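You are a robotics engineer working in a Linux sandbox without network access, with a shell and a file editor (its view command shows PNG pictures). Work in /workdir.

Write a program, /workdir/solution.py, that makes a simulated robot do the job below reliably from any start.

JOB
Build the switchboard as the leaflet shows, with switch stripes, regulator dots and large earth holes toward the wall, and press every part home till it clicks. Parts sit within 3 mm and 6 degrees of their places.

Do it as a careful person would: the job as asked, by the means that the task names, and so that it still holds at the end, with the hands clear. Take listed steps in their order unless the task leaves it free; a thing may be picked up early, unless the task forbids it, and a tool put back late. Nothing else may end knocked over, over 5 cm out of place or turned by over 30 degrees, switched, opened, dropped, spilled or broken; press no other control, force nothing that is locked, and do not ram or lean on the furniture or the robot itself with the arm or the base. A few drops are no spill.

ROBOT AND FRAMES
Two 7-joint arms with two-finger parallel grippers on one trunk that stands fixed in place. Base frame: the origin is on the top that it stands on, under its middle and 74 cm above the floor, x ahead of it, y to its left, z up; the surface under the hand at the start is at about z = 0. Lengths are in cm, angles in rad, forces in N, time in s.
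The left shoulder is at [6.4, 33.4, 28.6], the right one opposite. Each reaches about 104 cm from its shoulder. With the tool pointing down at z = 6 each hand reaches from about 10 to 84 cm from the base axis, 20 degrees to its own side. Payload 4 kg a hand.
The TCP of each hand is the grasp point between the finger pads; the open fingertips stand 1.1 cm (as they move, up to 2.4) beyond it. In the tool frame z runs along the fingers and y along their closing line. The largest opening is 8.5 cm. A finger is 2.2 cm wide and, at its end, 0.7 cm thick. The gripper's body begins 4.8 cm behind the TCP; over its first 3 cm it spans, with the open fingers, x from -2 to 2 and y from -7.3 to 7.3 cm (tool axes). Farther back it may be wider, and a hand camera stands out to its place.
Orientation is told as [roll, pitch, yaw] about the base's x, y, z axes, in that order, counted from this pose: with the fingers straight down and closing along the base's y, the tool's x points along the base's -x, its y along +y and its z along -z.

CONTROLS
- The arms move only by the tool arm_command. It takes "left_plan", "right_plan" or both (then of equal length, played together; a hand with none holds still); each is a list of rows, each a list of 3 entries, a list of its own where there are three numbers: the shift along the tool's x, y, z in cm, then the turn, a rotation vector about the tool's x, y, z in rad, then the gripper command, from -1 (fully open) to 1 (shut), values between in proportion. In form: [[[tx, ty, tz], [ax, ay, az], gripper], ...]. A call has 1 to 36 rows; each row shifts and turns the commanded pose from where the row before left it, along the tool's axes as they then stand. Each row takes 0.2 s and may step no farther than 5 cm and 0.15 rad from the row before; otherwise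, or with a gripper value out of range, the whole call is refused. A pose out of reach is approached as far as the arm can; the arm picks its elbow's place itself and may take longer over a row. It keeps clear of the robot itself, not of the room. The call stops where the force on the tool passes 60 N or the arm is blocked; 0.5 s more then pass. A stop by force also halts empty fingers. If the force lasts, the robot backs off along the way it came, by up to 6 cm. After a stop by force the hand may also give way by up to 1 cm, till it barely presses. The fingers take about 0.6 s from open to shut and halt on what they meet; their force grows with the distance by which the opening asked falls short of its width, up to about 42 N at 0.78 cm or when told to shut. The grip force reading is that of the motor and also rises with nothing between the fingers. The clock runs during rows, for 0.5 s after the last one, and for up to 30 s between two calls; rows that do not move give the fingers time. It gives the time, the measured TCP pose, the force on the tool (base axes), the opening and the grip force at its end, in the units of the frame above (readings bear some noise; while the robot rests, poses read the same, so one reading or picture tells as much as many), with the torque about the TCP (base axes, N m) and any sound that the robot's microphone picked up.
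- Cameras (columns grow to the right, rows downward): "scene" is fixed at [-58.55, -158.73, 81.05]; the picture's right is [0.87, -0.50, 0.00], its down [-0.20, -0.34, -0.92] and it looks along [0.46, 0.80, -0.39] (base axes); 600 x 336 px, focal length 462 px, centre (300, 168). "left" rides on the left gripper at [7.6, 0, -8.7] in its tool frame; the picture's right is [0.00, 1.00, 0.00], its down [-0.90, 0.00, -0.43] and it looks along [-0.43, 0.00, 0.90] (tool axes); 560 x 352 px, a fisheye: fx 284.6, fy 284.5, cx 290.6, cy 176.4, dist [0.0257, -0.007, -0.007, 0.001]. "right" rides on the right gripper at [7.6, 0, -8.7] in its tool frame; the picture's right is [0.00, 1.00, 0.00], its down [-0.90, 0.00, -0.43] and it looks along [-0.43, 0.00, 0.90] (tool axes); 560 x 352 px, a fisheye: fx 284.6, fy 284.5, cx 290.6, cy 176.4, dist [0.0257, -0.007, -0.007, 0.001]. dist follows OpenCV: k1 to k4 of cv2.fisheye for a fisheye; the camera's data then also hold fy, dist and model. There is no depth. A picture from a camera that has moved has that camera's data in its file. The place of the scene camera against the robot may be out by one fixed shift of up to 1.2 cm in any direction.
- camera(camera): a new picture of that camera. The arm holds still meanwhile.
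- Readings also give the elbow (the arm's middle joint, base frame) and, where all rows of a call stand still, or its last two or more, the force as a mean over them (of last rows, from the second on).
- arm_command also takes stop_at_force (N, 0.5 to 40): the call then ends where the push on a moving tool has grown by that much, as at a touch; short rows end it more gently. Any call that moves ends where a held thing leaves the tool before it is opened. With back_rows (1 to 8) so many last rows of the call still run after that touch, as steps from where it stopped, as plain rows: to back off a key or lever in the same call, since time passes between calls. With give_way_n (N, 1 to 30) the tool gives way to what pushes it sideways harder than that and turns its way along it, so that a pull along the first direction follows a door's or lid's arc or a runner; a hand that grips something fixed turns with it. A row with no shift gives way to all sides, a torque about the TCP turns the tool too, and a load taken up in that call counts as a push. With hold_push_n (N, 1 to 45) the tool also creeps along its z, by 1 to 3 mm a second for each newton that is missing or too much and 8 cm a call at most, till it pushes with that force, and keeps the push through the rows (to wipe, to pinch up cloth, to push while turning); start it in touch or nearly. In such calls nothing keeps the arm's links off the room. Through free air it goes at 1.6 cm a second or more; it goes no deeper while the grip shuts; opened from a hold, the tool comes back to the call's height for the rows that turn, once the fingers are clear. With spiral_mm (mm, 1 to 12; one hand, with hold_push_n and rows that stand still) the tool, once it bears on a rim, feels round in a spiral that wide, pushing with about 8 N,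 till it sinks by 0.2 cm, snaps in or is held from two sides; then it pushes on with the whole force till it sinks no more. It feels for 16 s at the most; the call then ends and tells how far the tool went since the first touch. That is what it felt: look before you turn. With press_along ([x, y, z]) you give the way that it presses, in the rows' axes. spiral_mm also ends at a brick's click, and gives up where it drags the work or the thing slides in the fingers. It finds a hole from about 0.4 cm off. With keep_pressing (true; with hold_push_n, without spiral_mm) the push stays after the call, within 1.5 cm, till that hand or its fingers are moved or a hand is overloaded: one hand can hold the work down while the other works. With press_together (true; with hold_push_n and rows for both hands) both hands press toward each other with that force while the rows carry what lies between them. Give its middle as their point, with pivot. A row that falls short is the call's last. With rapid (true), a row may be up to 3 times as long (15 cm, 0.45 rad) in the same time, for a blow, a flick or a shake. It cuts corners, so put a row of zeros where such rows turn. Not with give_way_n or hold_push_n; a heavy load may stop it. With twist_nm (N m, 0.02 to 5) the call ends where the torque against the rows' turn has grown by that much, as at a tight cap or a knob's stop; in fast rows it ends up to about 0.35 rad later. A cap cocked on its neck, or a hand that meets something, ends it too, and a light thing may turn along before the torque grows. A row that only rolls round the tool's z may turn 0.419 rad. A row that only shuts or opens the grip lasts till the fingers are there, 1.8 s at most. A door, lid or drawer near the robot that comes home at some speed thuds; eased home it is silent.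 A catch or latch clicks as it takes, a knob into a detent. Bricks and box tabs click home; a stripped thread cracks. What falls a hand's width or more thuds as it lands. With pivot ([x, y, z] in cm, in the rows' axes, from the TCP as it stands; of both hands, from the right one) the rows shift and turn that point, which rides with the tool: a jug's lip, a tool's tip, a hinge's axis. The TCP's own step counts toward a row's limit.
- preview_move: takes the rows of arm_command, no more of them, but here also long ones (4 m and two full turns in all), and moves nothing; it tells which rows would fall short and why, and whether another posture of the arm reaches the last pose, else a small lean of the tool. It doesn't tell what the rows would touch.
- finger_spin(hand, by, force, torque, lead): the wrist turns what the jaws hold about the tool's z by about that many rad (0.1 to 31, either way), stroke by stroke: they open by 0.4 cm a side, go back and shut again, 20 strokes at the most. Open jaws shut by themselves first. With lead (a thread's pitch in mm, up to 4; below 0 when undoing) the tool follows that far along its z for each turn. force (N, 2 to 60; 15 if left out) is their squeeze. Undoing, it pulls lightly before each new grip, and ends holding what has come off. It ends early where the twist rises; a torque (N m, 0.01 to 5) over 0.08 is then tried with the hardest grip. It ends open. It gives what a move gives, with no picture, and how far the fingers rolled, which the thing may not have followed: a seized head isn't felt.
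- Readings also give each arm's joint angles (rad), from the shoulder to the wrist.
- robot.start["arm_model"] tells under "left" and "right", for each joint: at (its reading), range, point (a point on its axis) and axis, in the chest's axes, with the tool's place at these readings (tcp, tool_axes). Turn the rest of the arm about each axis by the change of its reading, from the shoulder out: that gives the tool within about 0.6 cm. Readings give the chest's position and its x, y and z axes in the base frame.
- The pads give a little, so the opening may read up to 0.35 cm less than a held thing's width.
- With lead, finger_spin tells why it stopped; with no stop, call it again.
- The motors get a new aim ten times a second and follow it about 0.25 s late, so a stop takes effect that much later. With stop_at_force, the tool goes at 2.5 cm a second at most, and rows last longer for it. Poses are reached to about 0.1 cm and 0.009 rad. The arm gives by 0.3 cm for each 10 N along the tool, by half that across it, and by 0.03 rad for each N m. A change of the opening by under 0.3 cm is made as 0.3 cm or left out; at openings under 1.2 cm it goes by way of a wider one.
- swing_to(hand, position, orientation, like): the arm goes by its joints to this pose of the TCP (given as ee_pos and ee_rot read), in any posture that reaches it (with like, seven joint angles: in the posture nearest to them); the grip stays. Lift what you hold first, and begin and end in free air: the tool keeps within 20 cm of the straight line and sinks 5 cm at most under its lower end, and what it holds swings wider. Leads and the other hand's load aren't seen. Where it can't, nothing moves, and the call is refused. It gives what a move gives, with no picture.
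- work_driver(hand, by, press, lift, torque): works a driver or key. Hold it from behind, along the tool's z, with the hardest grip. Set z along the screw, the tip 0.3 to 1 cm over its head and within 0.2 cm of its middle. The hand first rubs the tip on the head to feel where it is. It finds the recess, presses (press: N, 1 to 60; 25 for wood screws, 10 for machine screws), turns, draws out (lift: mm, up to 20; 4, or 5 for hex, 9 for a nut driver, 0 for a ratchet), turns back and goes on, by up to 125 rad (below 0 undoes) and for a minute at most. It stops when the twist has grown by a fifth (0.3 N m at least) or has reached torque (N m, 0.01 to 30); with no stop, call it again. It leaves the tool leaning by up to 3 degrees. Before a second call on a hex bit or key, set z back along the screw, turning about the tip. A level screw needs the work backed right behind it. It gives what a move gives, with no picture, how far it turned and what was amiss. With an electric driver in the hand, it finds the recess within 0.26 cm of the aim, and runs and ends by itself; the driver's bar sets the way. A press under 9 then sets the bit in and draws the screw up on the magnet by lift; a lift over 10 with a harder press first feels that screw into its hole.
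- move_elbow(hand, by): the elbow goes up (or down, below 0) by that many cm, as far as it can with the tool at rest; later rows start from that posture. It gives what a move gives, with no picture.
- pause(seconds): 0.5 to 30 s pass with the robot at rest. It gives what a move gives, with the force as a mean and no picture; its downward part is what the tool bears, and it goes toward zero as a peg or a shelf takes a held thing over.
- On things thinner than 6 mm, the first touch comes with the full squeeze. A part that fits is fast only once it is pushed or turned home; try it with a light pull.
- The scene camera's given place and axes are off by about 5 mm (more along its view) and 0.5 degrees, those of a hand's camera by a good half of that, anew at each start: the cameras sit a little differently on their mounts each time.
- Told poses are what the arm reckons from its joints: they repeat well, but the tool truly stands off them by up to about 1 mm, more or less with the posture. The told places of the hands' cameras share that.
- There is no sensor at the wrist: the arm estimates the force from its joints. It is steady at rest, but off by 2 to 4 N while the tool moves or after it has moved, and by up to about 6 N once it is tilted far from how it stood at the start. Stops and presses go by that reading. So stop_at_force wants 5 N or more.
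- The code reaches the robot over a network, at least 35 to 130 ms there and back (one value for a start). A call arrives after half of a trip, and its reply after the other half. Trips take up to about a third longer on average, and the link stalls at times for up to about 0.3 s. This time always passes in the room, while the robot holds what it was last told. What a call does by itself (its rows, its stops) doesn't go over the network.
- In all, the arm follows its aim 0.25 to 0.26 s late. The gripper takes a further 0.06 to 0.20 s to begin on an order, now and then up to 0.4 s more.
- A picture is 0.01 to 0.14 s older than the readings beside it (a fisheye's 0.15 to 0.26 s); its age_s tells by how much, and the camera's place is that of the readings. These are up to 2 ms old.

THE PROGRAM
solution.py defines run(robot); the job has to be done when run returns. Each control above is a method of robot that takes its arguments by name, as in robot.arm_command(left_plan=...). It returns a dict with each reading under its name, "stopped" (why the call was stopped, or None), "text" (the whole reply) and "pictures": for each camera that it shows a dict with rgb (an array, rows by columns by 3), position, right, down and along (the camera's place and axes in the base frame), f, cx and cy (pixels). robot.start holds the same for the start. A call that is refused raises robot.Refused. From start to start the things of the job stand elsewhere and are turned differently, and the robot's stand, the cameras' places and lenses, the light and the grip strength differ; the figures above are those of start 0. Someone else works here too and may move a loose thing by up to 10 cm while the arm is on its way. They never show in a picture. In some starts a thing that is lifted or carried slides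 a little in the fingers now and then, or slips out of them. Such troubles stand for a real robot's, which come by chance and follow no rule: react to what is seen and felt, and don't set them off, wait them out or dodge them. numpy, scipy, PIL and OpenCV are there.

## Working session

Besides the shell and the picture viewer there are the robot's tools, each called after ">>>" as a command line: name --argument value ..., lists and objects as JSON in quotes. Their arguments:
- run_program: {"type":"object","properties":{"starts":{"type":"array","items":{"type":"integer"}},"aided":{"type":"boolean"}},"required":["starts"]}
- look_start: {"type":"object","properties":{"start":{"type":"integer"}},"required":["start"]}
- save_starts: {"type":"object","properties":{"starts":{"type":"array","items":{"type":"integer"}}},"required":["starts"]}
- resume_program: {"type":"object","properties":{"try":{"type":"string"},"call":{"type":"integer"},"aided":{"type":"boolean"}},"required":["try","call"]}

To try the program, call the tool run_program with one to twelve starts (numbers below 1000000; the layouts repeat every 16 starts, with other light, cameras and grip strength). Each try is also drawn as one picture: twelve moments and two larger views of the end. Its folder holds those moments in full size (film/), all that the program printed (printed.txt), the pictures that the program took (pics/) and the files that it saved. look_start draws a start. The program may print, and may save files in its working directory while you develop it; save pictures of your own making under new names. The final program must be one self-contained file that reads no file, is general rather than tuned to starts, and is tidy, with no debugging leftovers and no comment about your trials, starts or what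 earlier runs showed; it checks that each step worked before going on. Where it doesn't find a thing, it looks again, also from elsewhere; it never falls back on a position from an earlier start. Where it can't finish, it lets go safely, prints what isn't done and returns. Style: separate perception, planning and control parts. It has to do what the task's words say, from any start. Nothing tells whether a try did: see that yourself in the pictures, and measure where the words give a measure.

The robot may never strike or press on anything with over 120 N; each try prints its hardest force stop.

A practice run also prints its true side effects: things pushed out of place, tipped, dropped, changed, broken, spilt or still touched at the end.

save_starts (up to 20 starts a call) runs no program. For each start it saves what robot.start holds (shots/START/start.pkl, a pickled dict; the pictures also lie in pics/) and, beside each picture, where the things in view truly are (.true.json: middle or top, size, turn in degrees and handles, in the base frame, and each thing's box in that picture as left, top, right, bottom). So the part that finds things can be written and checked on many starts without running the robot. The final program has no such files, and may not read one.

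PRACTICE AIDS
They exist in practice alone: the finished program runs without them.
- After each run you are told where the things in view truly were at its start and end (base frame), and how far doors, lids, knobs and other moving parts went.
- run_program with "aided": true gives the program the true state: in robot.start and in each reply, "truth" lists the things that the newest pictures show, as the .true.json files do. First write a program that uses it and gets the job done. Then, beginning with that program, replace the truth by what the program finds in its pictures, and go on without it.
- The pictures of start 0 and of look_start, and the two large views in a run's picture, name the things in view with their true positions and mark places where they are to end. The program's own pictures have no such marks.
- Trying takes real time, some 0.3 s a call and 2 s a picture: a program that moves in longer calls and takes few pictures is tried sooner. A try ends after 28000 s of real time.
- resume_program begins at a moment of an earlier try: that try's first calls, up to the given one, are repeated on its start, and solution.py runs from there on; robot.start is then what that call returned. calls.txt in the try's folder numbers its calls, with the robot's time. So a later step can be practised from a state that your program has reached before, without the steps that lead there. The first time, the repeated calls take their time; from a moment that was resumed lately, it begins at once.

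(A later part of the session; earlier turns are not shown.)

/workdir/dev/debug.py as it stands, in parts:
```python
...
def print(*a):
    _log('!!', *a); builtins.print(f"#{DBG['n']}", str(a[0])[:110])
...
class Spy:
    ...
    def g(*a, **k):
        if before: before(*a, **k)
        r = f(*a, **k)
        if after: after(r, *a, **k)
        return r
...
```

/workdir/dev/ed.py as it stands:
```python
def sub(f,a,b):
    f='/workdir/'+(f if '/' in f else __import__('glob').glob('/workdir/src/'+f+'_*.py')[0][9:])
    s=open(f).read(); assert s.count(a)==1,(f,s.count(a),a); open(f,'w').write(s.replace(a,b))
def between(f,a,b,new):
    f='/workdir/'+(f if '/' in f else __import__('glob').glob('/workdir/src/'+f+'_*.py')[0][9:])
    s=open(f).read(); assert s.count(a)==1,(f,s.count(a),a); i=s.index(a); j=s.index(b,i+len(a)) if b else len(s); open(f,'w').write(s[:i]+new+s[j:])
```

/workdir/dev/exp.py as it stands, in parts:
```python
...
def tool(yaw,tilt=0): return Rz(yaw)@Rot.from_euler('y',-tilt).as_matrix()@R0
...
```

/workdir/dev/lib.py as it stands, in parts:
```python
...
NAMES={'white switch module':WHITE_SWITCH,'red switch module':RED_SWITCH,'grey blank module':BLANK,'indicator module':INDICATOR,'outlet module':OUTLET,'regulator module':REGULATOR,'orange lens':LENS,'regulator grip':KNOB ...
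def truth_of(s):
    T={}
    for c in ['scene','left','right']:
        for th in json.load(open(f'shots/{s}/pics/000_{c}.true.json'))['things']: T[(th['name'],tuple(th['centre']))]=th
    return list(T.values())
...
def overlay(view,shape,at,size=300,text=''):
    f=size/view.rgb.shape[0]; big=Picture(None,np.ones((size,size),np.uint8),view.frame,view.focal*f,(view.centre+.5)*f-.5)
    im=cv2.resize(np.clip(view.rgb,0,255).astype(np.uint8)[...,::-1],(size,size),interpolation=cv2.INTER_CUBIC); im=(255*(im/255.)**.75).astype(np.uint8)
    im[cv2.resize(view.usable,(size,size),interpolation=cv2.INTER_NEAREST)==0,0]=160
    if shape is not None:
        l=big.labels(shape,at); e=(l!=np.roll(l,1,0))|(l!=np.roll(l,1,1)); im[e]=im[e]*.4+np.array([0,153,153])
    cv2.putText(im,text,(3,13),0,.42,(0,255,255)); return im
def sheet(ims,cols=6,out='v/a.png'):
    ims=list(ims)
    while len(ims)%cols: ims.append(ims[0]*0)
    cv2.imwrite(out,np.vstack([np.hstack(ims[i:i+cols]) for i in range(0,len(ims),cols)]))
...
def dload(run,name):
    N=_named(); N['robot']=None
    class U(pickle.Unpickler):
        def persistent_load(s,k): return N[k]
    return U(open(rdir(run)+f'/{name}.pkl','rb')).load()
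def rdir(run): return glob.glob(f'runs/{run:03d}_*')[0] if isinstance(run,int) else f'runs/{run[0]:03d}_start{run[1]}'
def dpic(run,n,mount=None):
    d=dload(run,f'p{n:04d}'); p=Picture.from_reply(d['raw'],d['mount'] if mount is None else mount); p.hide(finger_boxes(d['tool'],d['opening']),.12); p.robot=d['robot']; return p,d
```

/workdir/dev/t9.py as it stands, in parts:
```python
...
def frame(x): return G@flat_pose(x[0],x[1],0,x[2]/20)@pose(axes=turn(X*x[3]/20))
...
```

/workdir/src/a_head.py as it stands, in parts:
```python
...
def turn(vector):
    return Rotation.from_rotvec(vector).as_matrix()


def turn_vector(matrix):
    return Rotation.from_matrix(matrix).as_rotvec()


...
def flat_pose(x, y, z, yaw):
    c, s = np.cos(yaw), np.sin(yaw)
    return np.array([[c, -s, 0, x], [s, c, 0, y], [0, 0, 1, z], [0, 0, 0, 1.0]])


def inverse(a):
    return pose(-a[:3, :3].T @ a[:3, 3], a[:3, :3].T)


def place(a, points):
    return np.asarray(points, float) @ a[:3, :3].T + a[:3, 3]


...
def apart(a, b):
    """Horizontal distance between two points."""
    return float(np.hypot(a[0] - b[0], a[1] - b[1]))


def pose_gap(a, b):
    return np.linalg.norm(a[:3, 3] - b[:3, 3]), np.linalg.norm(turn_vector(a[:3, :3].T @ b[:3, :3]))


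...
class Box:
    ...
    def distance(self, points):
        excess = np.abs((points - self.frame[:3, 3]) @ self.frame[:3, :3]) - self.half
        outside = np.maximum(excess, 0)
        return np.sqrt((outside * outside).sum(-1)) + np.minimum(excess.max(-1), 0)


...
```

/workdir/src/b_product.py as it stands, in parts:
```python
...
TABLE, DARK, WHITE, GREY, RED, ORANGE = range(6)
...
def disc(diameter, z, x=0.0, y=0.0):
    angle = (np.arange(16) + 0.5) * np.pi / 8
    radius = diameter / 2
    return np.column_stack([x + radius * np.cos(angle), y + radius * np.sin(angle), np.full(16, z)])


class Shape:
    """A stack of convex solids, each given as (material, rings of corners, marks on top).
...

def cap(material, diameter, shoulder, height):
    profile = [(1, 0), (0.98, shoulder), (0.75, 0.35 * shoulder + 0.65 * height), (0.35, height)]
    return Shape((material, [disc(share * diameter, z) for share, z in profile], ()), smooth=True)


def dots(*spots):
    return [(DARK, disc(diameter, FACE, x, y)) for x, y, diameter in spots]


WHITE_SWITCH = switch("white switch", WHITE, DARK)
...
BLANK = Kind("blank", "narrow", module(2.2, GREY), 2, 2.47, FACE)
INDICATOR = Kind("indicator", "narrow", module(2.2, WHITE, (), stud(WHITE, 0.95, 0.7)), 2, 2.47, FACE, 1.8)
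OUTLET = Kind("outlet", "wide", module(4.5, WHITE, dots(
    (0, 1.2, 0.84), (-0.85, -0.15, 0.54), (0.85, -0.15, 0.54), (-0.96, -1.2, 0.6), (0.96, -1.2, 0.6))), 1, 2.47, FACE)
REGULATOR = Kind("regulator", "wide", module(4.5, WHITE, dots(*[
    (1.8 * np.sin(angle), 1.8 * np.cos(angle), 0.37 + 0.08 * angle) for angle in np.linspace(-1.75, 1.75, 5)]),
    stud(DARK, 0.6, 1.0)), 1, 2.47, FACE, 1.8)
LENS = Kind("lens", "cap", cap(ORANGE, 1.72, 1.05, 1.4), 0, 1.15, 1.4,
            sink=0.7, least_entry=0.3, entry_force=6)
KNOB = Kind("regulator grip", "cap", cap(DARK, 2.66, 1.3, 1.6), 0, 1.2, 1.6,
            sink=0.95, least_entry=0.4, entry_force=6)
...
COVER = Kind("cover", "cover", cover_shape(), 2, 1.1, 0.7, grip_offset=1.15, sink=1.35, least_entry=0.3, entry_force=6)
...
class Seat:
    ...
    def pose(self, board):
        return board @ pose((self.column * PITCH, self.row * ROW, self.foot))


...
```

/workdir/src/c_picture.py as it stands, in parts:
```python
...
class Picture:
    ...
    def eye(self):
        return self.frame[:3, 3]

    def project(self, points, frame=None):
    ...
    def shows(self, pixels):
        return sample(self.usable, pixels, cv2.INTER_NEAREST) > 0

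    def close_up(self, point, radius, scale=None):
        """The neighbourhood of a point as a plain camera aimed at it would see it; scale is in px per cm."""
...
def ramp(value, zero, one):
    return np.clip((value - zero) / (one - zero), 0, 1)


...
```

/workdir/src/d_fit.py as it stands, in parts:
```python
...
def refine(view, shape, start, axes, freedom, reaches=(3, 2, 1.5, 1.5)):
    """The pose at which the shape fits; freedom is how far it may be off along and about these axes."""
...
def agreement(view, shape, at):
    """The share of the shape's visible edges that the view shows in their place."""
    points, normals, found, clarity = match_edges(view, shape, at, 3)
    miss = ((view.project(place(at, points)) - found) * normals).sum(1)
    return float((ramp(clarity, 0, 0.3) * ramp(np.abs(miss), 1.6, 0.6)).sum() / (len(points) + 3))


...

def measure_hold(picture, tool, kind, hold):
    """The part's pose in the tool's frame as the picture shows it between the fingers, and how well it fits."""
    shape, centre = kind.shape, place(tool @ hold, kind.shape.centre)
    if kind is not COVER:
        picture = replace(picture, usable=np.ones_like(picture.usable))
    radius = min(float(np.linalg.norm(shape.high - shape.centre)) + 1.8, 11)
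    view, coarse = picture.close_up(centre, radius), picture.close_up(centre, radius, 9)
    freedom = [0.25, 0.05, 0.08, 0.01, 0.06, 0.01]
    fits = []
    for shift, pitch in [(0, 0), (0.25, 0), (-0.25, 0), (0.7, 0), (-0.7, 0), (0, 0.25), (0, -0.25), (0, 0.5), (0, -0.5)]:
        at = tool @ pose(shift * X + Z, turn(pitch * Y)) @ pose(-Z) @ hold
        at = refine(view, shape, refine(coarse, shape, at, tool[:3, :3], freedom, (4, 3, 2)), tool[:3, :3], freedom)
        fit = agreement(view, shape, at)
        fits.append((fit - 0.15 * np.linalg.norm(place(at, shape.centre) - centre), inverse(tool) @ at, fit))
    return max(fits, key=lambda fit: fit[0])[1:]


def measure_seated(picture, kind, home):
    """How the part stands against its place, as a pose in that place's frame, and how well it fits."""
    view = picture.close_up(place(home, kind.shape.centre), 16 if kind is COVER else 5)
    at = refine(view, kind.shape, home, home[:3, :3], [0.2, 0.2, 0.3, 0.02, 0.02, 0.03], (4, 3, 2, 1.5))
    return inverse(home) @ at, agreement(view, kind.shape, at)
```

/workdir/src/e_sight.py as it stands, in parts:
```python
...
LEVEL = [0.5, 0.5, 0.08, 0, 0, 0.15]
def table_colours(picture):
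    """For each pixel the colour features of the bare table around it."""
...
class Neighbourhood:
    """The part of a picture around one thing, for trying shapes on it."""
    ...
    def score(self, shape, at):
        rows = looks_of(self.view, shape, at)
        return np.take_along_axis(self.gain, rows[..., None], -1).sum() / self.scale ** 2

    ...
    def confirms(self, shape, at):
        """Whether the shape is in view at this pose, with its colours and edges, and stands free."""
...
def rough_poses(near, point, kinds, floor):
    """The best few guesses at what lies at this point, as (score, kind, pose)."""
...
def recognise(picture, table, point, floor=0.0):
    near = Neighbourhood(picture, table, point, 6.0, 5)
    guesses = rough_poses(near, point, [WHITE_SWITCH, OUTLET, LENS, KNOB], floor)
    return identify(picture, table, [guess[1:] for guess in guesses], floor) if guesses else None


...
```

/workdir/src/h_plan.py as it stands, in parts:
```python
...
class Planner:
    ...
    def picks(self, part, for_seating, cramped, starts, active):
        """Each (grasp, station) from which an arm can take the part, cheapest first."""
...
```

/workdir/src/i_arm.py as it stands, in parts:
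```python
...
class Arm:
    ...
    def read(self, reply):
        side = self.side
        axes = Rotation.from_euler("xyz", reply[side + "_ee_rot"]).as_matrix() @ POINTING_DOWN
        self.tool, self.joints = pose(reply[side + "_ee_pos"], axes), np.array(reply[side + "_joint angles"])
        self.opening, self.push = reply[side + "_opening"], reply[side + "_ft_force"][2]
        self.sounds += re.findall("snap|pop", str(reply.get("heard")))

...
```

View /workdir/v/a.png

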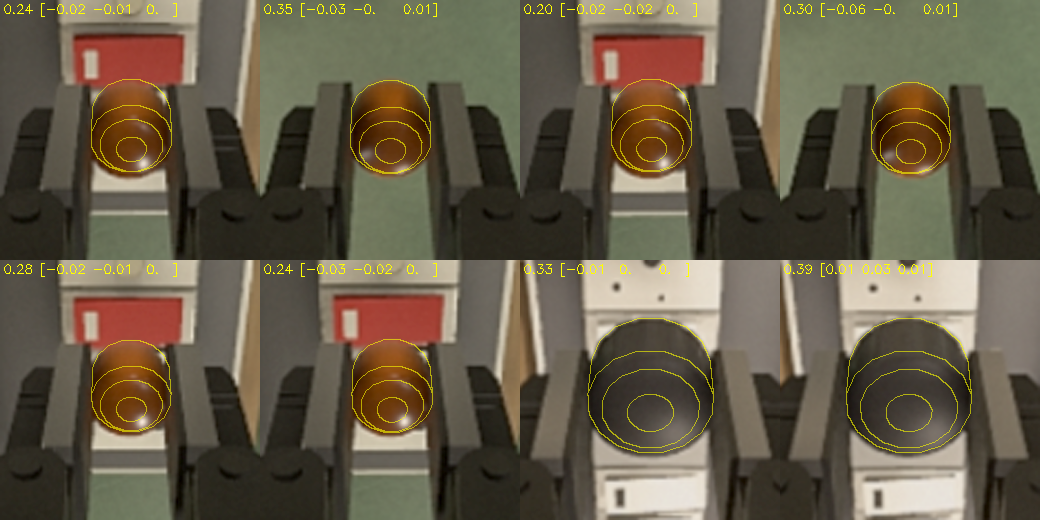

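```bash
cd /workdir && cat > /tmp/e.py <<'EOF'
exec(open('/workdir/dev/ed.py').read())
between('b',"def cap(material","def dots(","""def cap(material, diameter, height):
    return Shape((material, [disc(diameter, 0), disc(diameter - 0.08, height)], ()), smooth=True)


""")
sub('b',"cap(ORANGE, 1.72, 1.05, 1.4)","cap(ORANGE, 1.72, 1.3)")
sub('b',"cap(DARK, 2.66, 1.3, 1.6)","cap(DARK, 2.68, 1.5)")
between('d',"def measure_hold(","def measure_seated(",'''def measure_hold(picture, tool, kind, hold):
    """The part's pose in the tool's frame as the picture shows it between the fingers, and how well it fits.

    A part may have sunk in the fingers; less often it has shifted along them or tipped.
    """
    shape, meant = kind.shape, tool @ hold
    if kind is not COVER:
        picture = replace(picture, usable=np.ones_like(picture.usable))
    centre, radius = place(meant, shape.centre), min(float(np.linalg.norm(shape.high - shape.centre)) + 1.8, 11)
    view, coarse = picture.close_up(centre, radius), picture.close_up(centre, radius, 9)
    axes = flat_pose(0, 0, 0, np.arctan2(-tool[0, 1], tool[1, 1]))[:3, :3]
    pivot = pose(place(tool, Z * 1.9), axes)
    freedom = [0.012, 0.03, 0.1, 0.004, 0.012 * (not shape.smooth), 0.005]
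    changes = [(0, sunk, 0) for sunk in (0, 0.3, 0.6)] + [(shift, 0, 0) for shift in (-0.7, -0.35, 0.35, 0.7)]
    changes += [(0, sunk, pitch) for sunk in (0, 0.4) for pitch in (-0.3, -0.12, 0.12, 0.3) if not shape.smooth]
    fits = []
    for shift, sunk, pitch in changes:
        at = pivot @ pose((shift, 0, -sunk), turn(pitch * Y)) @ inverse(pivot) @ meant
        at = refine(view, shape, refine(coarse, shape, at, axes, freedom, (3, 2)), axes, freedom)
        fit = agreement(view, shape, at)
        surprise = 0.3 * apart(place(at, shape.centre), centre) + 0.6 * pose_gap(at, meant)[1] + 0.02 * sunk
        fits.append((fit - surprise, inverse(tool) @ at, fit))
    return max(fits, key=lambda fit: fit[0])[1:]


''')
EOF
python /tmp/e.py; cat > dev/holds.py <<'EOF'
exec(open('/workdir/dev/lib.py').read())
import re
def held_pics(dirs):
    for dn in dirs:
        r=re.match(r'runs/(\d+)_start(\d+)',dn); run=(int(r[1]),int(r[2])); first=None
        for m in re.finditer(r'#(\d+) +(hold fit|take)',open(dn+'/log.txt').read()):
            if m[2]=='take': first=None; continue
            first=first or int(m[1]); yield run,int(m[1]),first
if __name__=='__main__':
  E=[]
  for run,n,first in held_pics(sorted(sum([glob.glob(f'runs/{a}*') for a in sys.argv[1:]],[]))):
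    p,d=dpic(run,n); part,g=dload(run,f'p{first:04d}')['load']; tool=d['tool']; k=part.kind; c=k.shape.centre; hold=getattr(g,'meant',g.hold)
    if not d['truth']: continue
    t=min(d['truth'],key=lambda t:np.linalg.norm(t['centre']-place(tool@hold,c)))
    if k.family=='cap' and 10<t['tilt']<80: continue
    h,fit=measure_hold(p,tool,k,hold)
    tr=place(inverse(tool),t['centre']); a,b=tr-place(hold,c),tr-place(h,c); rot=np.degrees(turn_vector(h[:3,:3]@hold[:3,:3].T)).round(1)
    E.append((k.family,a,b,fit))
    if np.abs(a).max()>.25 or np.abs(b).max()>.2 or np.abs(rot).max()>3 or fit<.45: print(run,n,k.name[:8],f'{fit:.2f}','nom',a,'fit',b,rot,t['tilt'])
  for f in ('narrow','wide','cap','cover'):
    e=[x for x in E if x[0]==f]
    if e: print(f,len(e),'nom rms',np.sqrt(np.mean([x[1]**2 for x in e],0)),'fit rms',np.sqrt(np.mean([x[2]**2 for x in e],0)),'fit',np.percentile([x[3] for x in e],[0,10,50]))
EOF
python dev/holds.py 016 | cut -c1-120 | tail -50
```

```text
(16, 1) 499 indicato 0.59 nom [-0.16  0.02  0.44] fit [-0.16 -0.01  0.17] [ 0.1  0.9 -0.1] 3
(16, 1) 506 indicato 0.59 nom [-0.15  0.02  0.44] fit [-0.14 -0.03  0.13] [ 0.1  1.  -0.1] 3
(16, 1) 513 indicato 0.59 nom [-0.11 -0.01  0.4 ] fit [-0.1  -0.07  0.11] [ 0.1  1.  -0.1] 3
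(16, 1) 522 indicato 0.59 nom [-0.1   0.02  0.34] fit [ 0.26 -0.04 -0.25] [ 0.1 -1.2 -0.1] 1
(16, 1) 625 red swit 0.71 nom [-0.08 -0.03  0.03] fit [-0.11  0.    0.01] [ 0.1  5.5 -0.2] 0
(16, 1) 705 lens 0.46 nom [-0.05  0.01 -0.06] fit [ 0.3   0.02 -0.42] [-0. -0. -0.] 0
(16, 1) 715 lens 0.44 nom [-0.02  0.02 -0.02] fit [-0.01  0.01  0.02] [ 0. -0.  0.] 3
(16, 1) 735 lens 0.31 nom [-0.12 -0.01  0.03] fit [-0.11 -0.02  0.09] [-0. -0.  0.] 0
(16, 1) 739 lens 0.38 nom [-0.08  0.08  0.05] fit [-0.07  0.07  0.09] [-0. -0.  0.] 0
(16, 1) 753 lens 0.37 nom [-0.03 -0.04 -0.06] fit [-0.03 -0.05 -0.04] [-0. -0. -0.] 1
(16, 1) 799 lens 0.35 nom [-0.07  0.01 -0.05] fit [-0.07 -0.01 -0.05] [-0. -0.  0.] 0
(16, 1) 846 lens 0.30 nom [-0.12  0.03  0.  ] fit [-0.12  0.03 -0.04] [-0.  0. -0.] 0
(16, 1) 867 lens 0.48 nom [-0.09  0.05 -0.04] fit [ 0.25  0.06 -0.45] [-0. -0. -0.] 0
(16, 1) 889 lens 0.35 nom [-0.12  0.05 -0.07] fit [-0.12  0.04  0.05] [-0. -0.  0.] 0
(16, 1) 893 lens 0.39 nom [-0.13 -0.05 -0.09] fit [-0.12 -0.06  0.03] [-0.  0.  0.] 0
(16, 1) 911 lens 0.31 nom [-0.05  0.01  0.06] fit [-0.04  0.02 -0.03] [ 0. -0. -0.] 0
(16, 1) 915 lens 0.44 nom [-0.05 -0.02  0.06] fit [-0.05 -0.03  0.03] [-0.  0. -0.] 0
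(16, 1) 932 lens 0.40 nom [-0.09  0.04  0.05] fit [ 0.25  0.05 -0.37] [-0. -0.  0.] 0
(16, 1) 953 lens 0.45 nom [-0.06 -0.02 -0.03] fit [ 0.28 -0.01 -0.41] [-0.  0.  0.] 0
(16, 1) 957 lens 0.43 nom [-0.03 -0.02 -0.07] fit [-0.02 -0.03 -0.09] [ 0. -0. -0.] 0
(16, 1) 963 lens 0.42 nom [ 0.04 -0.04 -0.  ] fit [ 0.04 -0.05 -0.07] [-0.  0.  0.] 6
(16, 2) 557 blank 0.70 nom [ 0.12 -0.01 -0.16] fit [ 0.24 -0.   -0.24] [-0.  -0.3  0. ] 1
(16, 2) 597 red swit 0.73 nom [ 0.19 -0.05 -0.11] fit [ 0.21 -0.05 -0.12] [ 0.1 -0.1 -0.1] 0
(16, 2) 712 lens 0.43 nom [-0.05  0.02 -0.13] fit [-0.07  0.02 -0.21] [ 0. -0. -0.] 10
(16, 2) 730 lens 0.52 nom [-0.16  0.02 -0.05] fit [ 0.18  0.02 -0.45] [-0.  0. -0.] 0
(16, 2) 744 lens 0.39 nom [-0.09  0.02 -0.04] fit [-0.09  0.01  0.02] [ 0.  0. -0.] 0
(16, 2) 748 lens 0.53 nom [-0.13  0.04 -0.05] fit [ 0.22  0.06 -0.41] [ 0.  0. -0.] 0
(16, 2) 762 lens 0.46 nom [-0.17  0.03  0.02] fit [ 0.17  0.04 -0.29] [-0.  0. -0.] 0
(16, 2) 769 lens 0.34 nom [-0.11  0.03 -0.03] fit [-0.11  0.03  0.01] [-0.  0.  0.] 0
(16, 2) 790 lens 0.41 nom [-0.16 -0.02 -0.07] fit [-0.16 -0.02 -0.01] [0. 0. 0.] 0
(16, 2) 794 lens 0.54 nom [-0.08  0.05 -0.04] fit [ 0.26  0.07 -0.45] [0. 0. 0.] 0
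(16, 2) 809 lens 0.39 nom [-0.06  0.07 -0.03] fit [-0.06  0.06  0.  ] [ 0. -0. -0.] 0
(16, 2) 813 lens 0.53 nom [-0.1   0.07  0.01] fit [ 0.24  0.09 -0.4 ] [ 0.  0. -0.] 0
(16, 2) 827 lens 0.39 nom [-0.11  0.04  0.03] fit [-0.11  0.05 -0.01] [ 0.  0. -0.] 0
(16, 2) 831 lens 0.57 nom [-0.11  0.05  0.03] fit [ 0.23  0.07 -0.43] [ 0. -0. -0.] 0
(16, 2) 846 lens 0.45 nom [-0.15  0.06  0.03] fit [-0.15  0.06  0.03] [0. 0. 0.] 0
(16, 2) 874 lens 0.54 nom [-0.23  0.1   0.07] fit [ 0.11  0.1  -0.35] [-0. -0. -0.] 0
(16, 2) 890 lens 0.47 nom [-0.27  0.02 -0.15] fit [-0.14 -0.    0.01] [-0. -0.  0.] 90
(16, 2) 897 lens 0.44 nom [-0.15  0.04 -0.12] fit [ 0.17  0.01 -0.4 ] [-0.  0.  0.] 3
(16, 2) 917 lens 0.40 nom [-0.15  0.01  0.07] fit [-0.15  0.01  0.08] [ 0. -0.  0.] 0
(16, 2) 921 lens 0.57 nom [-0.13  0.03  0.02] fit [ 0.21  0.04 -0.41] [ 0. -0. -0.] 0
(16, 3) 322 white sw 0.82 nom [ 0.1  -0.06 -0.03] fit [ 0.22 -0.08 -0.08] [-0.   0.   0.1] 0
(16, 4) 231 white sw 0.76 nom [-0.25 -0.01  0.16] fit [-0.01 -0.06  0.01] [-0.   2.5  0.1] 3
(16, 7) 357 white sw 0.74 nom [-0.22  0.02  0.02] fit [-0.21  0.02 -0.01] [-0.   0.9 -0. ] 0
(16, 7) 439 red swit 0.69 nom [ 0.09  0.   -0.02] fit [ 0.2   0.02 -0.09] [-0.1  0.3  0.1] 1
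(16, 7) 589 red swit 0.78 nom [-0.02 -0.06 -0.08] fit [ 0.22 -0.06 -0.2 ] [ 0.1 -0.2 -0. ] 1
narrow 133 nom rms [0.09 0.04 0.16] fit rms [0.1  0.06 0.09] fit [0.49 0.6  0.74]
wide 19 nom rms [0.07 0.05 0.07] fit rms [0.05 0.05 0.06] fit [0.72 0.73 0.76]
cap 46 nom rms [0.11 0.04 0.06] fit rms [0.14 0.04 0.22] fit [0.3  0.35 0.45]
cover 1 nom rms [0.07 0.02 0.07] fit rms [0.07 0.04 0.08] fit [0.83 0.83 0.83]
```

```bash
cd /workdir && cat > /tmp/e.py <<'EOF'
exec(open('/workdir/dev/ed.py').read())
sub('d',"""    changes = [(0, sunk, 0) for sunk in (0, 0.3, 0.6)] + [(shift, 0, 0) for shift in (-0.7, -0.35, 0.35, 0.7)]
    changes += [(0, sunk, pitch) for sunk in (0, 0.4) for pitch in (-0.3, -0.12, 0.12, 0.3) if not shape.smooth]
""","""    changes = [(0, sunk, 0) for sunk in (0, 0.3, 0.6)]
    if not shape.smooth:
        changes += [(shift, 0, 0) for shift in (-1.2, -0.8, -0.4, 0.4, 0.8, 1.2)]
        changes += [(0, sunk, pitch) for sunk in (0, 0.4) for pitch in (-0.3, -0.12, 0.12, 0.3)]
""")
sub('d',"surprise = 0.3 * apart(place(at, shape.centre), centre) + 0.6","surprise = 0.15 * ramp(apart(place(at, shape.centre), centre), 0, 0.35) + 0.6")
sub('d',"surprise = 0.15 * ramp(apart(place(at, shape.centre), centre), 0, 0.35) + 0.6 * pose_gap(at, meant)[1] + 0.02 * sunk","""surprise = 0.15 * ramp(apart(place(at, shape.centre), centre), 0, 0.35) + 0.6 * pose_gap(at, meant)[1]
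        surprise += 0.05 * sunk""")
EOF
python /tmp/e.py; python dev/holds.py 016 | cut -c1-120 | grep -v "lens 0.[34]. nom .* fit \[[- ]0.[01]" | tail -32; cat > /tmp/v.py <<'EOF'
exec(open('/workdir/dev/lib.py').read())
job=dload((16,0),'t0779'); sc=job.scene; pl=job.planner
for p in sc.parts: print(p.kind.name,p.centre,p.pose[2,2],len(p.failed),p.age,p.distance)
print([(b.frame[:3,3],b.half) for b in sc.clutter])
p=[p for p in sc.parts if p.kind is LENS][0]
starts={s:a.joints for s,a in job.arms.items()}
for fs in (True,False):
  for cr in (False,True): print(fs,cr,[(s.side,round(s.cost)) for g,s in pl.picks(p,fs,cr,starts,pl.active)][:5])
print([t for t in truth_of(0) if 'lens' in t['name']])
EOF
python /tmp/v.py
```

```text
(16, 0) 295 blank 0.69 nom [ 0.15 -0.01 -0.24] fit [ 0.23  0.02 -0.27] [-0.1 -0.1  0.1] 0
(16, 0) 673 red swit 0.74 nom [-0.08  0.03  0.52] fit [-0.08  0.06  0.03] [-0.1  0.9  0.1] 1
(16, 0) 680 red swit 0.72 nom [-0.1   0.09  0.43] fit [-0.1   0.08 -0.01] [-0.1  0.8  0.1] 1
(16, 0) 687 red swit 0.73 nom [-0.02  0.02  0.52] fit [-0.02  0.04  0.07] [-0.1  0.8  0.1] 1
(16, 0) 694 red swit 0.74 nom [-0.03  0.03  0.51] fit [-0.03  0.07  0.08] [-0.1  0.9  0.1] 1
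(16, 0) 701 red swit 0.77 nom [-0.04  0.04  0.47] fit [-0.04  0.07  0.  ] [-0.1  1.   0.1] 1
(16, 0) 709 red swit 0.65 nom [-0.09  0.03  0.62] fit [-0.16  0.04  0.07] [-0.1 -1.2  0.2] 7
(16, 0) 723 red swit 0.77 nom [0.03 0.09 0.3 ] fit [0.03 0.09 0.02] [-0.   0.8  0.1] 0
(16, 1) 485 indicato 0.68 nom [-0.04  0.03  0.52] fit [-0.04 -0.01  0.09] [ 0.  -0.5  0. ] 1
(16, 1) 492 indicato 0.59 nom [-0.14 -0.    0.42] fit [-0.14 -0.06  0.15] [ 0.1  0.5 -0.1] 3
(16, 1) 499 indicato 0.58 nom [-0.16  0.02  0.44] fit [-0.16 -0.01  0.18] [ 0.1  0.8 -0.1] 3
(16, 1) 506 indicato 0.57 nom [-0.15  0.02  0.44] fit [-0.15 -0.02  0.17] [ 0.1  0.5 -0.1] 3
(16, 1) 513 indicato 0.59 nom [-0.11 -0.01  0.4 ] fit [-0.1  -0.07  0.11] [ 0.1  1.  -0.1] 3
(16, 1) 522 indicato 0.55 nom [-0.1   0.02  0.34] fit [-0.06 -0.04  0.22] [ 0.1 -5.9 -0.1] 1
(16, 1) 625 red swit 0.71 nom [-0.08 -0.03  0.03] fit [-0.11  0.    0.01] [ 0.1  5.5 -0.2] 0
(16, 1) 867 lens 0.29 nom [-0.09  0.05 -0.04] fit [-0.09  0.04 -0.03] [-0. -0. -0.] 0
(16, 1) 932 lens 0.28 nom [-0.09  0.04  0.05] fit [-0.09  0.03  0.02] [-0. -0.  0.] 0
(16, 2) 597 red swit 0.73 nom [ 0.19 -0.05 -0.11] fit [ 0.21 -0.05 -0.12] [ 0.1 -0.1 -0.1] 0
(16, 2) 874 lens 0.43 nom [-0.23  0.1   0.07] fit [-0.23  0.12  0.08] [-0. -0. -0.] 0
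(16, 3) 322 white sw 0.82 nom [ 0.1  -0.06 -0.03] fit [ 0.22 -0.08 -0.08] [-0.   0.   0.1] 0
(16, 4) 231 white sw 0.76 nom [-0.25 -0.01  0.16] fit [-0.01 -0.06  0.01] [-0.   2.5  0.1] 3
(16, 7) 357 white sw 0.74 nom [-0.22  0.02  0.02] fit [-0.21  0.02 -0.01] [-0.   0.9 -0. ] 0
(16, 7) 439 red swit 0.69 nom [ 0.09  0.   -0.02] fit [ 0.2   0.02 -0.09] [-0.1  0.3  0.1] 1
(16, 7) 589 red swit 0.78 nom [-0.02 -0.06 -0.08] fit [ 0.22 -0.06 -0.2 ] [ 0.1 -0.2 -0. ] 1
narrow 133 nom rms [0.09 0.04 0.16] fit rms [0.1  0.05 0.09] fit [0.49 0.59 0.74]
wide 19 nom rms [0.07 0.05 0.07] fit rms [0.05 0.05 0.06] fit [0.72 0.73 0.76]
cap 46 nom rms [0.11 0.04 0.06] fit rms [0.11 0.04 0.08] fit [0.28 0.31 0.41]
cover 1 nom rms [0.07 0.02 0.07] fit rms [0.07 0.04 0.08] fit [0.83 0.83 0.83]
cover [ 37.31 -49.43   1.81] 0.9999709207471476 0 31 29.07709193711448
regulator grip [31.89  3.7   0.73] 1.0 0 25 26.630130237906005
lens [15.78 32.23  0.74] -0.9999999999999999 0 21 23.19679671319667
[]
True False []
True True []
False False [('right', 12), ('right', 12), ('right', 12), ('right', 12), ('right', 12)]
False True [('right', 12), ('right', 12), ('right', 12), ('right', 12), ('right', 12)]
[{'name': 'orange lens', 'centre': [15.7, 32.3, 0.7], 'size': [1.7, 1.7, 1.4], 'yaw': 74.0, 'tilt': 0, 'foot_top_z': [0.0, 1.4]}]
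```

```bash
cd /workdir && grep -n -B3 -A2 "slipped" runs/01[1-6]*/log.txt | grep -v "^--" | sed 's/runs\///; s/log.txt//; s/  */ /g' | cut -c1-170 | head -50
```

```text
015_start0/-35- 305.4 #168 feel 6 STOP left [ 0.05 -0.01 0.14] push 2.0
015_start0/-36- 314.3 #175 take l white switch at [37.29 16.34 1.69] up 1.00 tilt 0 w 4.5/5.8 cost 7 doubt 16.3 -> seat 0 | true white switc d=[-0.09 -0.14 0.01] yaw -90.
015_start0/-37- 322.1 #179 ~ swing_to {'stopped': 'stopped (left hand): the held thing left the tool; the commanded pose is now the measured one', 'heard': 'thud', 'stopp
015_start0/:38: 322.1 #179 !! Trying again, since the white switch slipped out of the fingers.
015_start0/-39- 322.9 #180 === seat 2 white switch
015_start0/-40- 330.9 #185 take l white switch at [24.94 14.32 1.09] up 0.07 tilt 10 w 4.5/5.8 cost 86 doubt 14.2 -> [35.29 12.61] 10 | true white switc d=[-0.04 -0.02 0.
016_start4/-34- 269.4 #160 === seat 2 white switch
016_start4/-35- 277.7 #165 take l white switch at [79.37 30.47 1.09] up 0.07 tilt -28 w 4.5/5.8 cost 68 doubt 10.0 -> [40.5 56.43] 58 | true white switc d=[0.03 0.03 0.01
016_start4/-36- 288.3 #170 ~ swing_to {'stopped': 'stopped (left hand): the held thing left the tool; the commanded pose is now the measured one', 'stopped (left hand)': 
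016_start4/:37: 288.3 #170 !! Trying again, since the white switch slipped out of the fingers.
016_start4/-38- 289.0 #171 === seat 2 white switch
016_start4/-39- 294.2 #175 view l [-25. -12. 36.] 14
016_start4/-83- 535.6 #318 hold fit 0.68 d [-0.09 -0.01 0.07] rot [-0.1 -0.7 0.2] | true white switc d=[0.05 0.1 0.11] yaw -124.0 tilt 85
016_start4/-84- 539.2 #320 ~ arm_command {'stopped': 'stopped in row 10 (left hand): the held thing left the tool; the commanded pose is now the measured one'}
016_start4/-85- 539.2 #320 feel 6 STOP left [-0.02 -0.05 2.56] push -0.2
016_start4/:86: 539.2 #320 !! Trying again, since the white switch slipped out of the fingers.
016_start4/-87- 540.1 #321 === seat 4 white switch
016_start4/-88- 545.1 #325 view l [-38. -12. 36.] 12
```

```bash
cd /workdir && cat > /tmp/v.py <<'EOF'
exec(open('/workdir/dev/lib.py').read())
ims=[]
P=np.array([37.4,50.7,1.5]); C=[]
for f in sorted(glob.glob('runs/016_start4/p*.pkl')):
    n=int(f[-8:-4])
    if n<320 or n>700: continue
    p,d=dpic((16,4),n)
    if p.shows(p.project(P)[None])[0]: C.append((np.linalg.norm(p.eye-P),n))
C.sort()
for dist,n in C[:12:2]:
    p,d=dpic((16,4),n); t=min(d['truth'],key=lambda t:np.linalg.norm(t['centre']-P))
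    print(n,round(dist),t['name'],t['centre'],t['tilt'],t['yaw'],t['foot_top_z'])
    ims.append(overlay(p.close_up(P,5),None,None,260,f'{n} {dist:.0f}'))
sheet(ims,6)
for k in (WHITE_SWITCH,INDICATOR,REGULATOR,BLANK): print(k.name,[ (r[2,:3].round(2).tolist(),round(place(r,k.shape.centre)[2],2)) for r in k.rests])
EOF
python /tmp/v.py | sed 's/np.float64//g'
```

```text
372 20 white switch module [37.4, 50.7, 1.5] 175 -35.0 [-0.3, 3.4]
573 30 white switch module [37.4, 50.7, 1.5] 175 -35.0 [-0.3, 3.4]
346 32 white switch module [37.4, 50.7, 1.5] 175 -35.0 [-0.3, 3.4]
448 38 white switch module [37.4, 50.7, 1.5] 175 -35.0 [-0.3, 3.4]
612 38 white switch module [37.4, 50.7, 1.5] 175 -35.0 [-0.3, 3.4]
511 38 white switch module [37.4, 50.7, 1.5] 175 -35.0 [-0.3, 3.4]
white switch [([0.0, 0.0, 1.0], (1.69)), ([-1.0, 0.0, 0.07], (1.07)), ([1.0, 0.0, 0.07], (1.07)), ([0.0, -0.99, 0.14], (2.18)), ([0.0, 0.99, 0.14], (2.18)), ([-0.0, 0.08, -1.0], (1.53))]
indicator [([0.0, 0.0, 1.0], (1.8)), ([-1.0, 0.0, 0.07], (1.08)), ([1.0, 0.0, 0.07], (1.08)), ([0.0, -0.99, 0.14], (2.19)), ([0.0, 0.99, 0.14], (2.19)), ([0.0, 0.0, -1.0], (1.8))]
regulator [([0.0, 0.0, 1.0], (1.95)), ([-1.0, 0.0, 0.07], (2.24)), ([1.0, 0.0, 0.07], (2.24)), ([0.0, -0.99, 0.14], (2.21)), ([0.0, 0.99, 0.14], (2.21)), ([0.0, 0.0, -1.0], (1.95))]
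blank [([0.0, 0.0, 1.0], (1.45)), ([-1.0, 0.0, 0.07], (1.05)), ([1.0, 0.0, 0.07], (1.05)), ([0.0, -0.99, 0.14], (2.14)), ([0.0, 0.99, 0.14], (2.14)), ([0.0, 0.0, -1.0], (1.45))]
```

View /workdir/v/a.png

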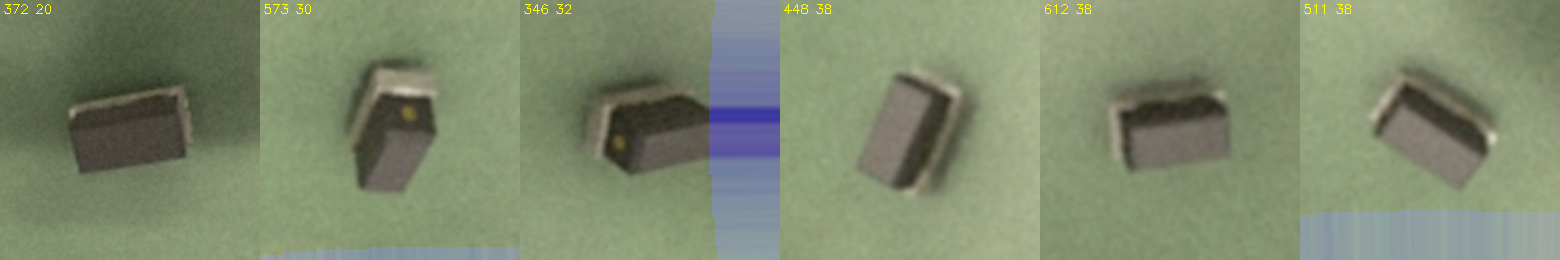

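```bash
cd /workdir && cat > /tmp/v.py <<'EOF'
exec(open('/workdir/dev/lib.py').read())
ims=[]
P=np.array([37.4,50.7,1.2])
for n in (372,573,346,448):
    p,d=dpic((16,4),n); table=table_colours(p)
    near=Neighbourhood(p,table,P,6,5); G=rough_poses(near,P,[WHITE_SWITCH,OUTLET,LENS,KNOB],0)
    print(n,[(round(g[0],1),g[1].name,g[2][2,:3].round(1)) for g in G])
    near=Neighbourhood(p,table,P,4.6); best=None
    for yaw in np.arange(0,6.28,.2):
        at=flat_pose(*P[:2],0,yaw)@WHITE_SWITCH.rests[-1]
        at=refine(near.view,WHITE_SWITCH.shape,at,np.eye(3),LEVEL,(5,3,2,1.5)); a=agreement(near.view,WHITE_SWITCH.shape,at)
        if best is None or a>best[0]: best=(a,at)
    print(' true',round(best[0],2),near.score(WHITE_SWITCH.shape,best[1]),near.confirms(WHITE_SWITCH.shape,best[1]))
    v=p.close_up(P,3.6,30); ims+=[overlay(v,None,None,300),overlay(v,WHITE_SWITCH.shape,best[1],300)]
sheet(ims,4)
EOF
python /tmp/v.py | sed 's/np.float[0-9]*//g; s/array//g'
```

```text
372 [((61.0), 'white switch', ([-0. ,  0.1, -1. ]))]
 true 0.49 64.76070300164174 True
573 [((48.1), 'white switch', ([-0. ,  0.1, -1. ]))]
 true 0.57 48.75692891383222 True
346 [((44.2), 'white switch', ([-0. ,  0.1, -1. ]))]
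 true 0.55 47.100332754629626 True
448 [((47.1), 'white switch', ([-0. ,  0.1, -1. ]))]
 true 0.57 43.92100091628087 True
```

View /workdir/v/a.png

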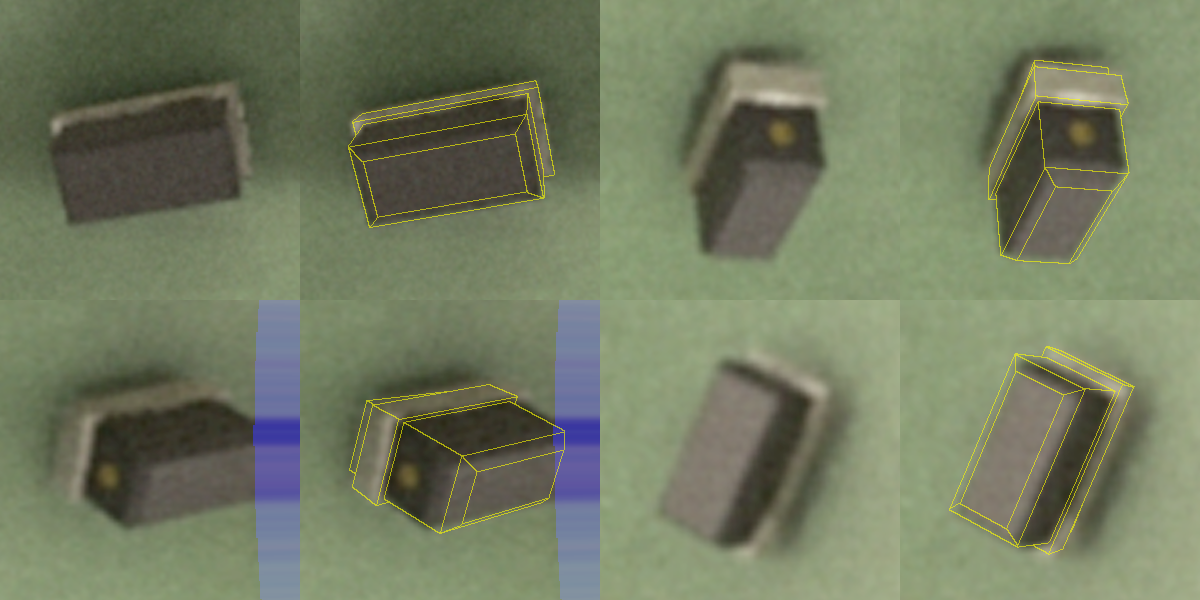

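```bash
cd /workdir && cat > /tmp/v.py <<'EOF'
exec(open('/workdir/dev/lib.py').read())
P=np.array([37.4,50.7,1.2])
for n in (346,372,448,573,612):
  for m in (n,n+4,n+5,n+6,n+3):
    if not os.path.exists(f'runs/016_start4/p{m:04d}.pkl'): continue
    p,d=dpic((16,4),m); print(m,[(q.kind.name,q.pose[2,2].round(1),{k.name[:5]:round(v,1) for k,v in q.doubts.items()}) for q in d['parts'] if apart(q.centre,P)<3])
p,d=dpic((16,4),372); s=recognise(p,table_colours(p),P); print(s and (s.kind.name,{k.name:v for k,v in s.doubts.items()}))
job=dload((16,4),sorted(glob.glob('runs/016_start4/t*.pkl'))[2][-9:-4]); sc=job.scene
print(place(inverse(sc.ground),P),[(place(inverse(sc.ground),b.frame[:3,3]),b.half) for b in sc.clutter], sc.leaflet.distance(P))
EOF
python /tmp/v.py | sed 's/np.float[0-9]*//g; s/array//g'
```

```text
346 [('blank', (-1.0), {'indic': (50.2), 'red s': (8.6), 'white': (8.1), 'blank': (0.0)})]
351 [('blank', (-1.0), {'indic': (50.2), 'red s': (8.6), 'white': (8.1), 'blank': (0.0)})]
372 [('blank', (-1.0), {'indic': (50.2), 'red s': (8.6), 'white': (8.1), 'blank': (0.0)})]
375 [('blank', (-1.0), {'indic': (50.2), 'red s': (8.6), 'white': (8.1), 'blank': (0.0)})]
448 [('blank', (-1.0), {'indic': (34.7), 'red s': (7.0), 'white': (6.2), 'blank': (0.0)})]
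454 [('blank', (-1.0), {'indic': (34.7), 'red s': (7.0), 'white': (6.2), 'blank': (0.0)})]
451 [('blank', (-1.0), {'indic': (34.7), 'red s': (7.0), 'white': (6.2), 'blank': (0.0)})]
573 [('blank', (-1.0), {'indic': (34.7), 'red s': (7.0), 'white': (6.2), 'blank': (0.0)})]
579 [('blank', (-1.0), {'indic': (27.7), 'white': (4.4), 'red s': (5.4), 'blank': (0.0)})]
576 [('blank', (-1.0), {'indic': (27.7), 'white': (4.4), 'red s': (5.4), 'blank': (0.0)})]
612 [('blank', (-1.0), {'indic': (27.7), 'white': (4.4), 'red s': (5.4), 'blank': (0.0)})]
618 [('blank', (-1.0), {'indic': (27.7), 'white': (4.4), 'red s': (5.4), 'blank': (0.0)})]
615 [('blank', (-1.0), {'indic': (27.7), 'white': (4.4), 'red s': (5.4), 'blank': (0.0)})]
None
[-12.73 -24.25   1.2 ] [] 44.653934903693326
```

```bash
cd /workdir && cat > /tmp/v.py <<'EOF'
exec(open('/workdir/dev/lib.py').read())
ims=[]; seen=[]
for run in [(16,s) for s in (0,1,2,3,4,7)]:
  T=truth_of(run[1]); prev=None
  for f in sorted(glob.glob(rdir(run)+'/p*.pkl')):
    n=int(f[-8:-4]); d=dload(run,f[-9:-4])
    for q in d['parts']:
        if q.kind is COVER or prev is None: continue
        u=place(inverse(d['boards']['left']),q.centre)
        key=(run,tuple(q.centre.round(0)))
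        if (u[1]>24 and abs(u[0])>40) and key not in seen:
            seen.append(key); p,_=dpic(run,prev); table=table_colours(p); near=Neighbourhood(p,table,q.centre,4.6)
            print(run,prev,q.kind.name,u.round(),q.pose[2,2].round(1),round(q.distance),round(agreement(near.view,q.kind.shape,q.pose),2))
            ims.append(overlay(p.close_up(q.centre,9,15),q.kind.shape,q.pose,300,f'{run} {prev}'))
    prev=n
sheet(ims[:10],5)
print([(t['name'],t['centre'],t['size'],t['yaw']) for t in truth_of(3) if t['name'] not in NAMES])
EOF
python /tmp/v.py | sed 's/np.float[0-9]*//g; s/array//g'
```

```text
(16, 3) 39 indicator [-49.  32.  -3.] 1.0 53 0.41
(16, 3) 550 indicator [-51.  33.  -3.] 1.0 19 0.4
(16, 3) 576 indicator [-50.  34.  -3.] 1.0 18 0.39
(16, 3) 595 indicator [-50.  34.  -3.] 1.0 20 0.34
(16, 3) 606 indicator [-52.  34.  -3.] 1.0 20 0.37
(16, 3) 649 blank [-61.  31.  -4.] 1.0 21 0.41
(16, 3) 653 white switch [-57.  33.  -4.] 0.1 19 0.31
(16, 3) 657 blank [-62.  31.  -4.] 1.0 23 0.39
(16, 3) 657 blank [-57.  32.  -4.] 1.0 21 0.33
(16, 3) 730 indicator [-53.  34.  -3.] 1.0 20 0.34
[('switchboard cover', [67.7, -37.9, 2.0], [22.8, 16.4, 0.7], -43.0)]
```

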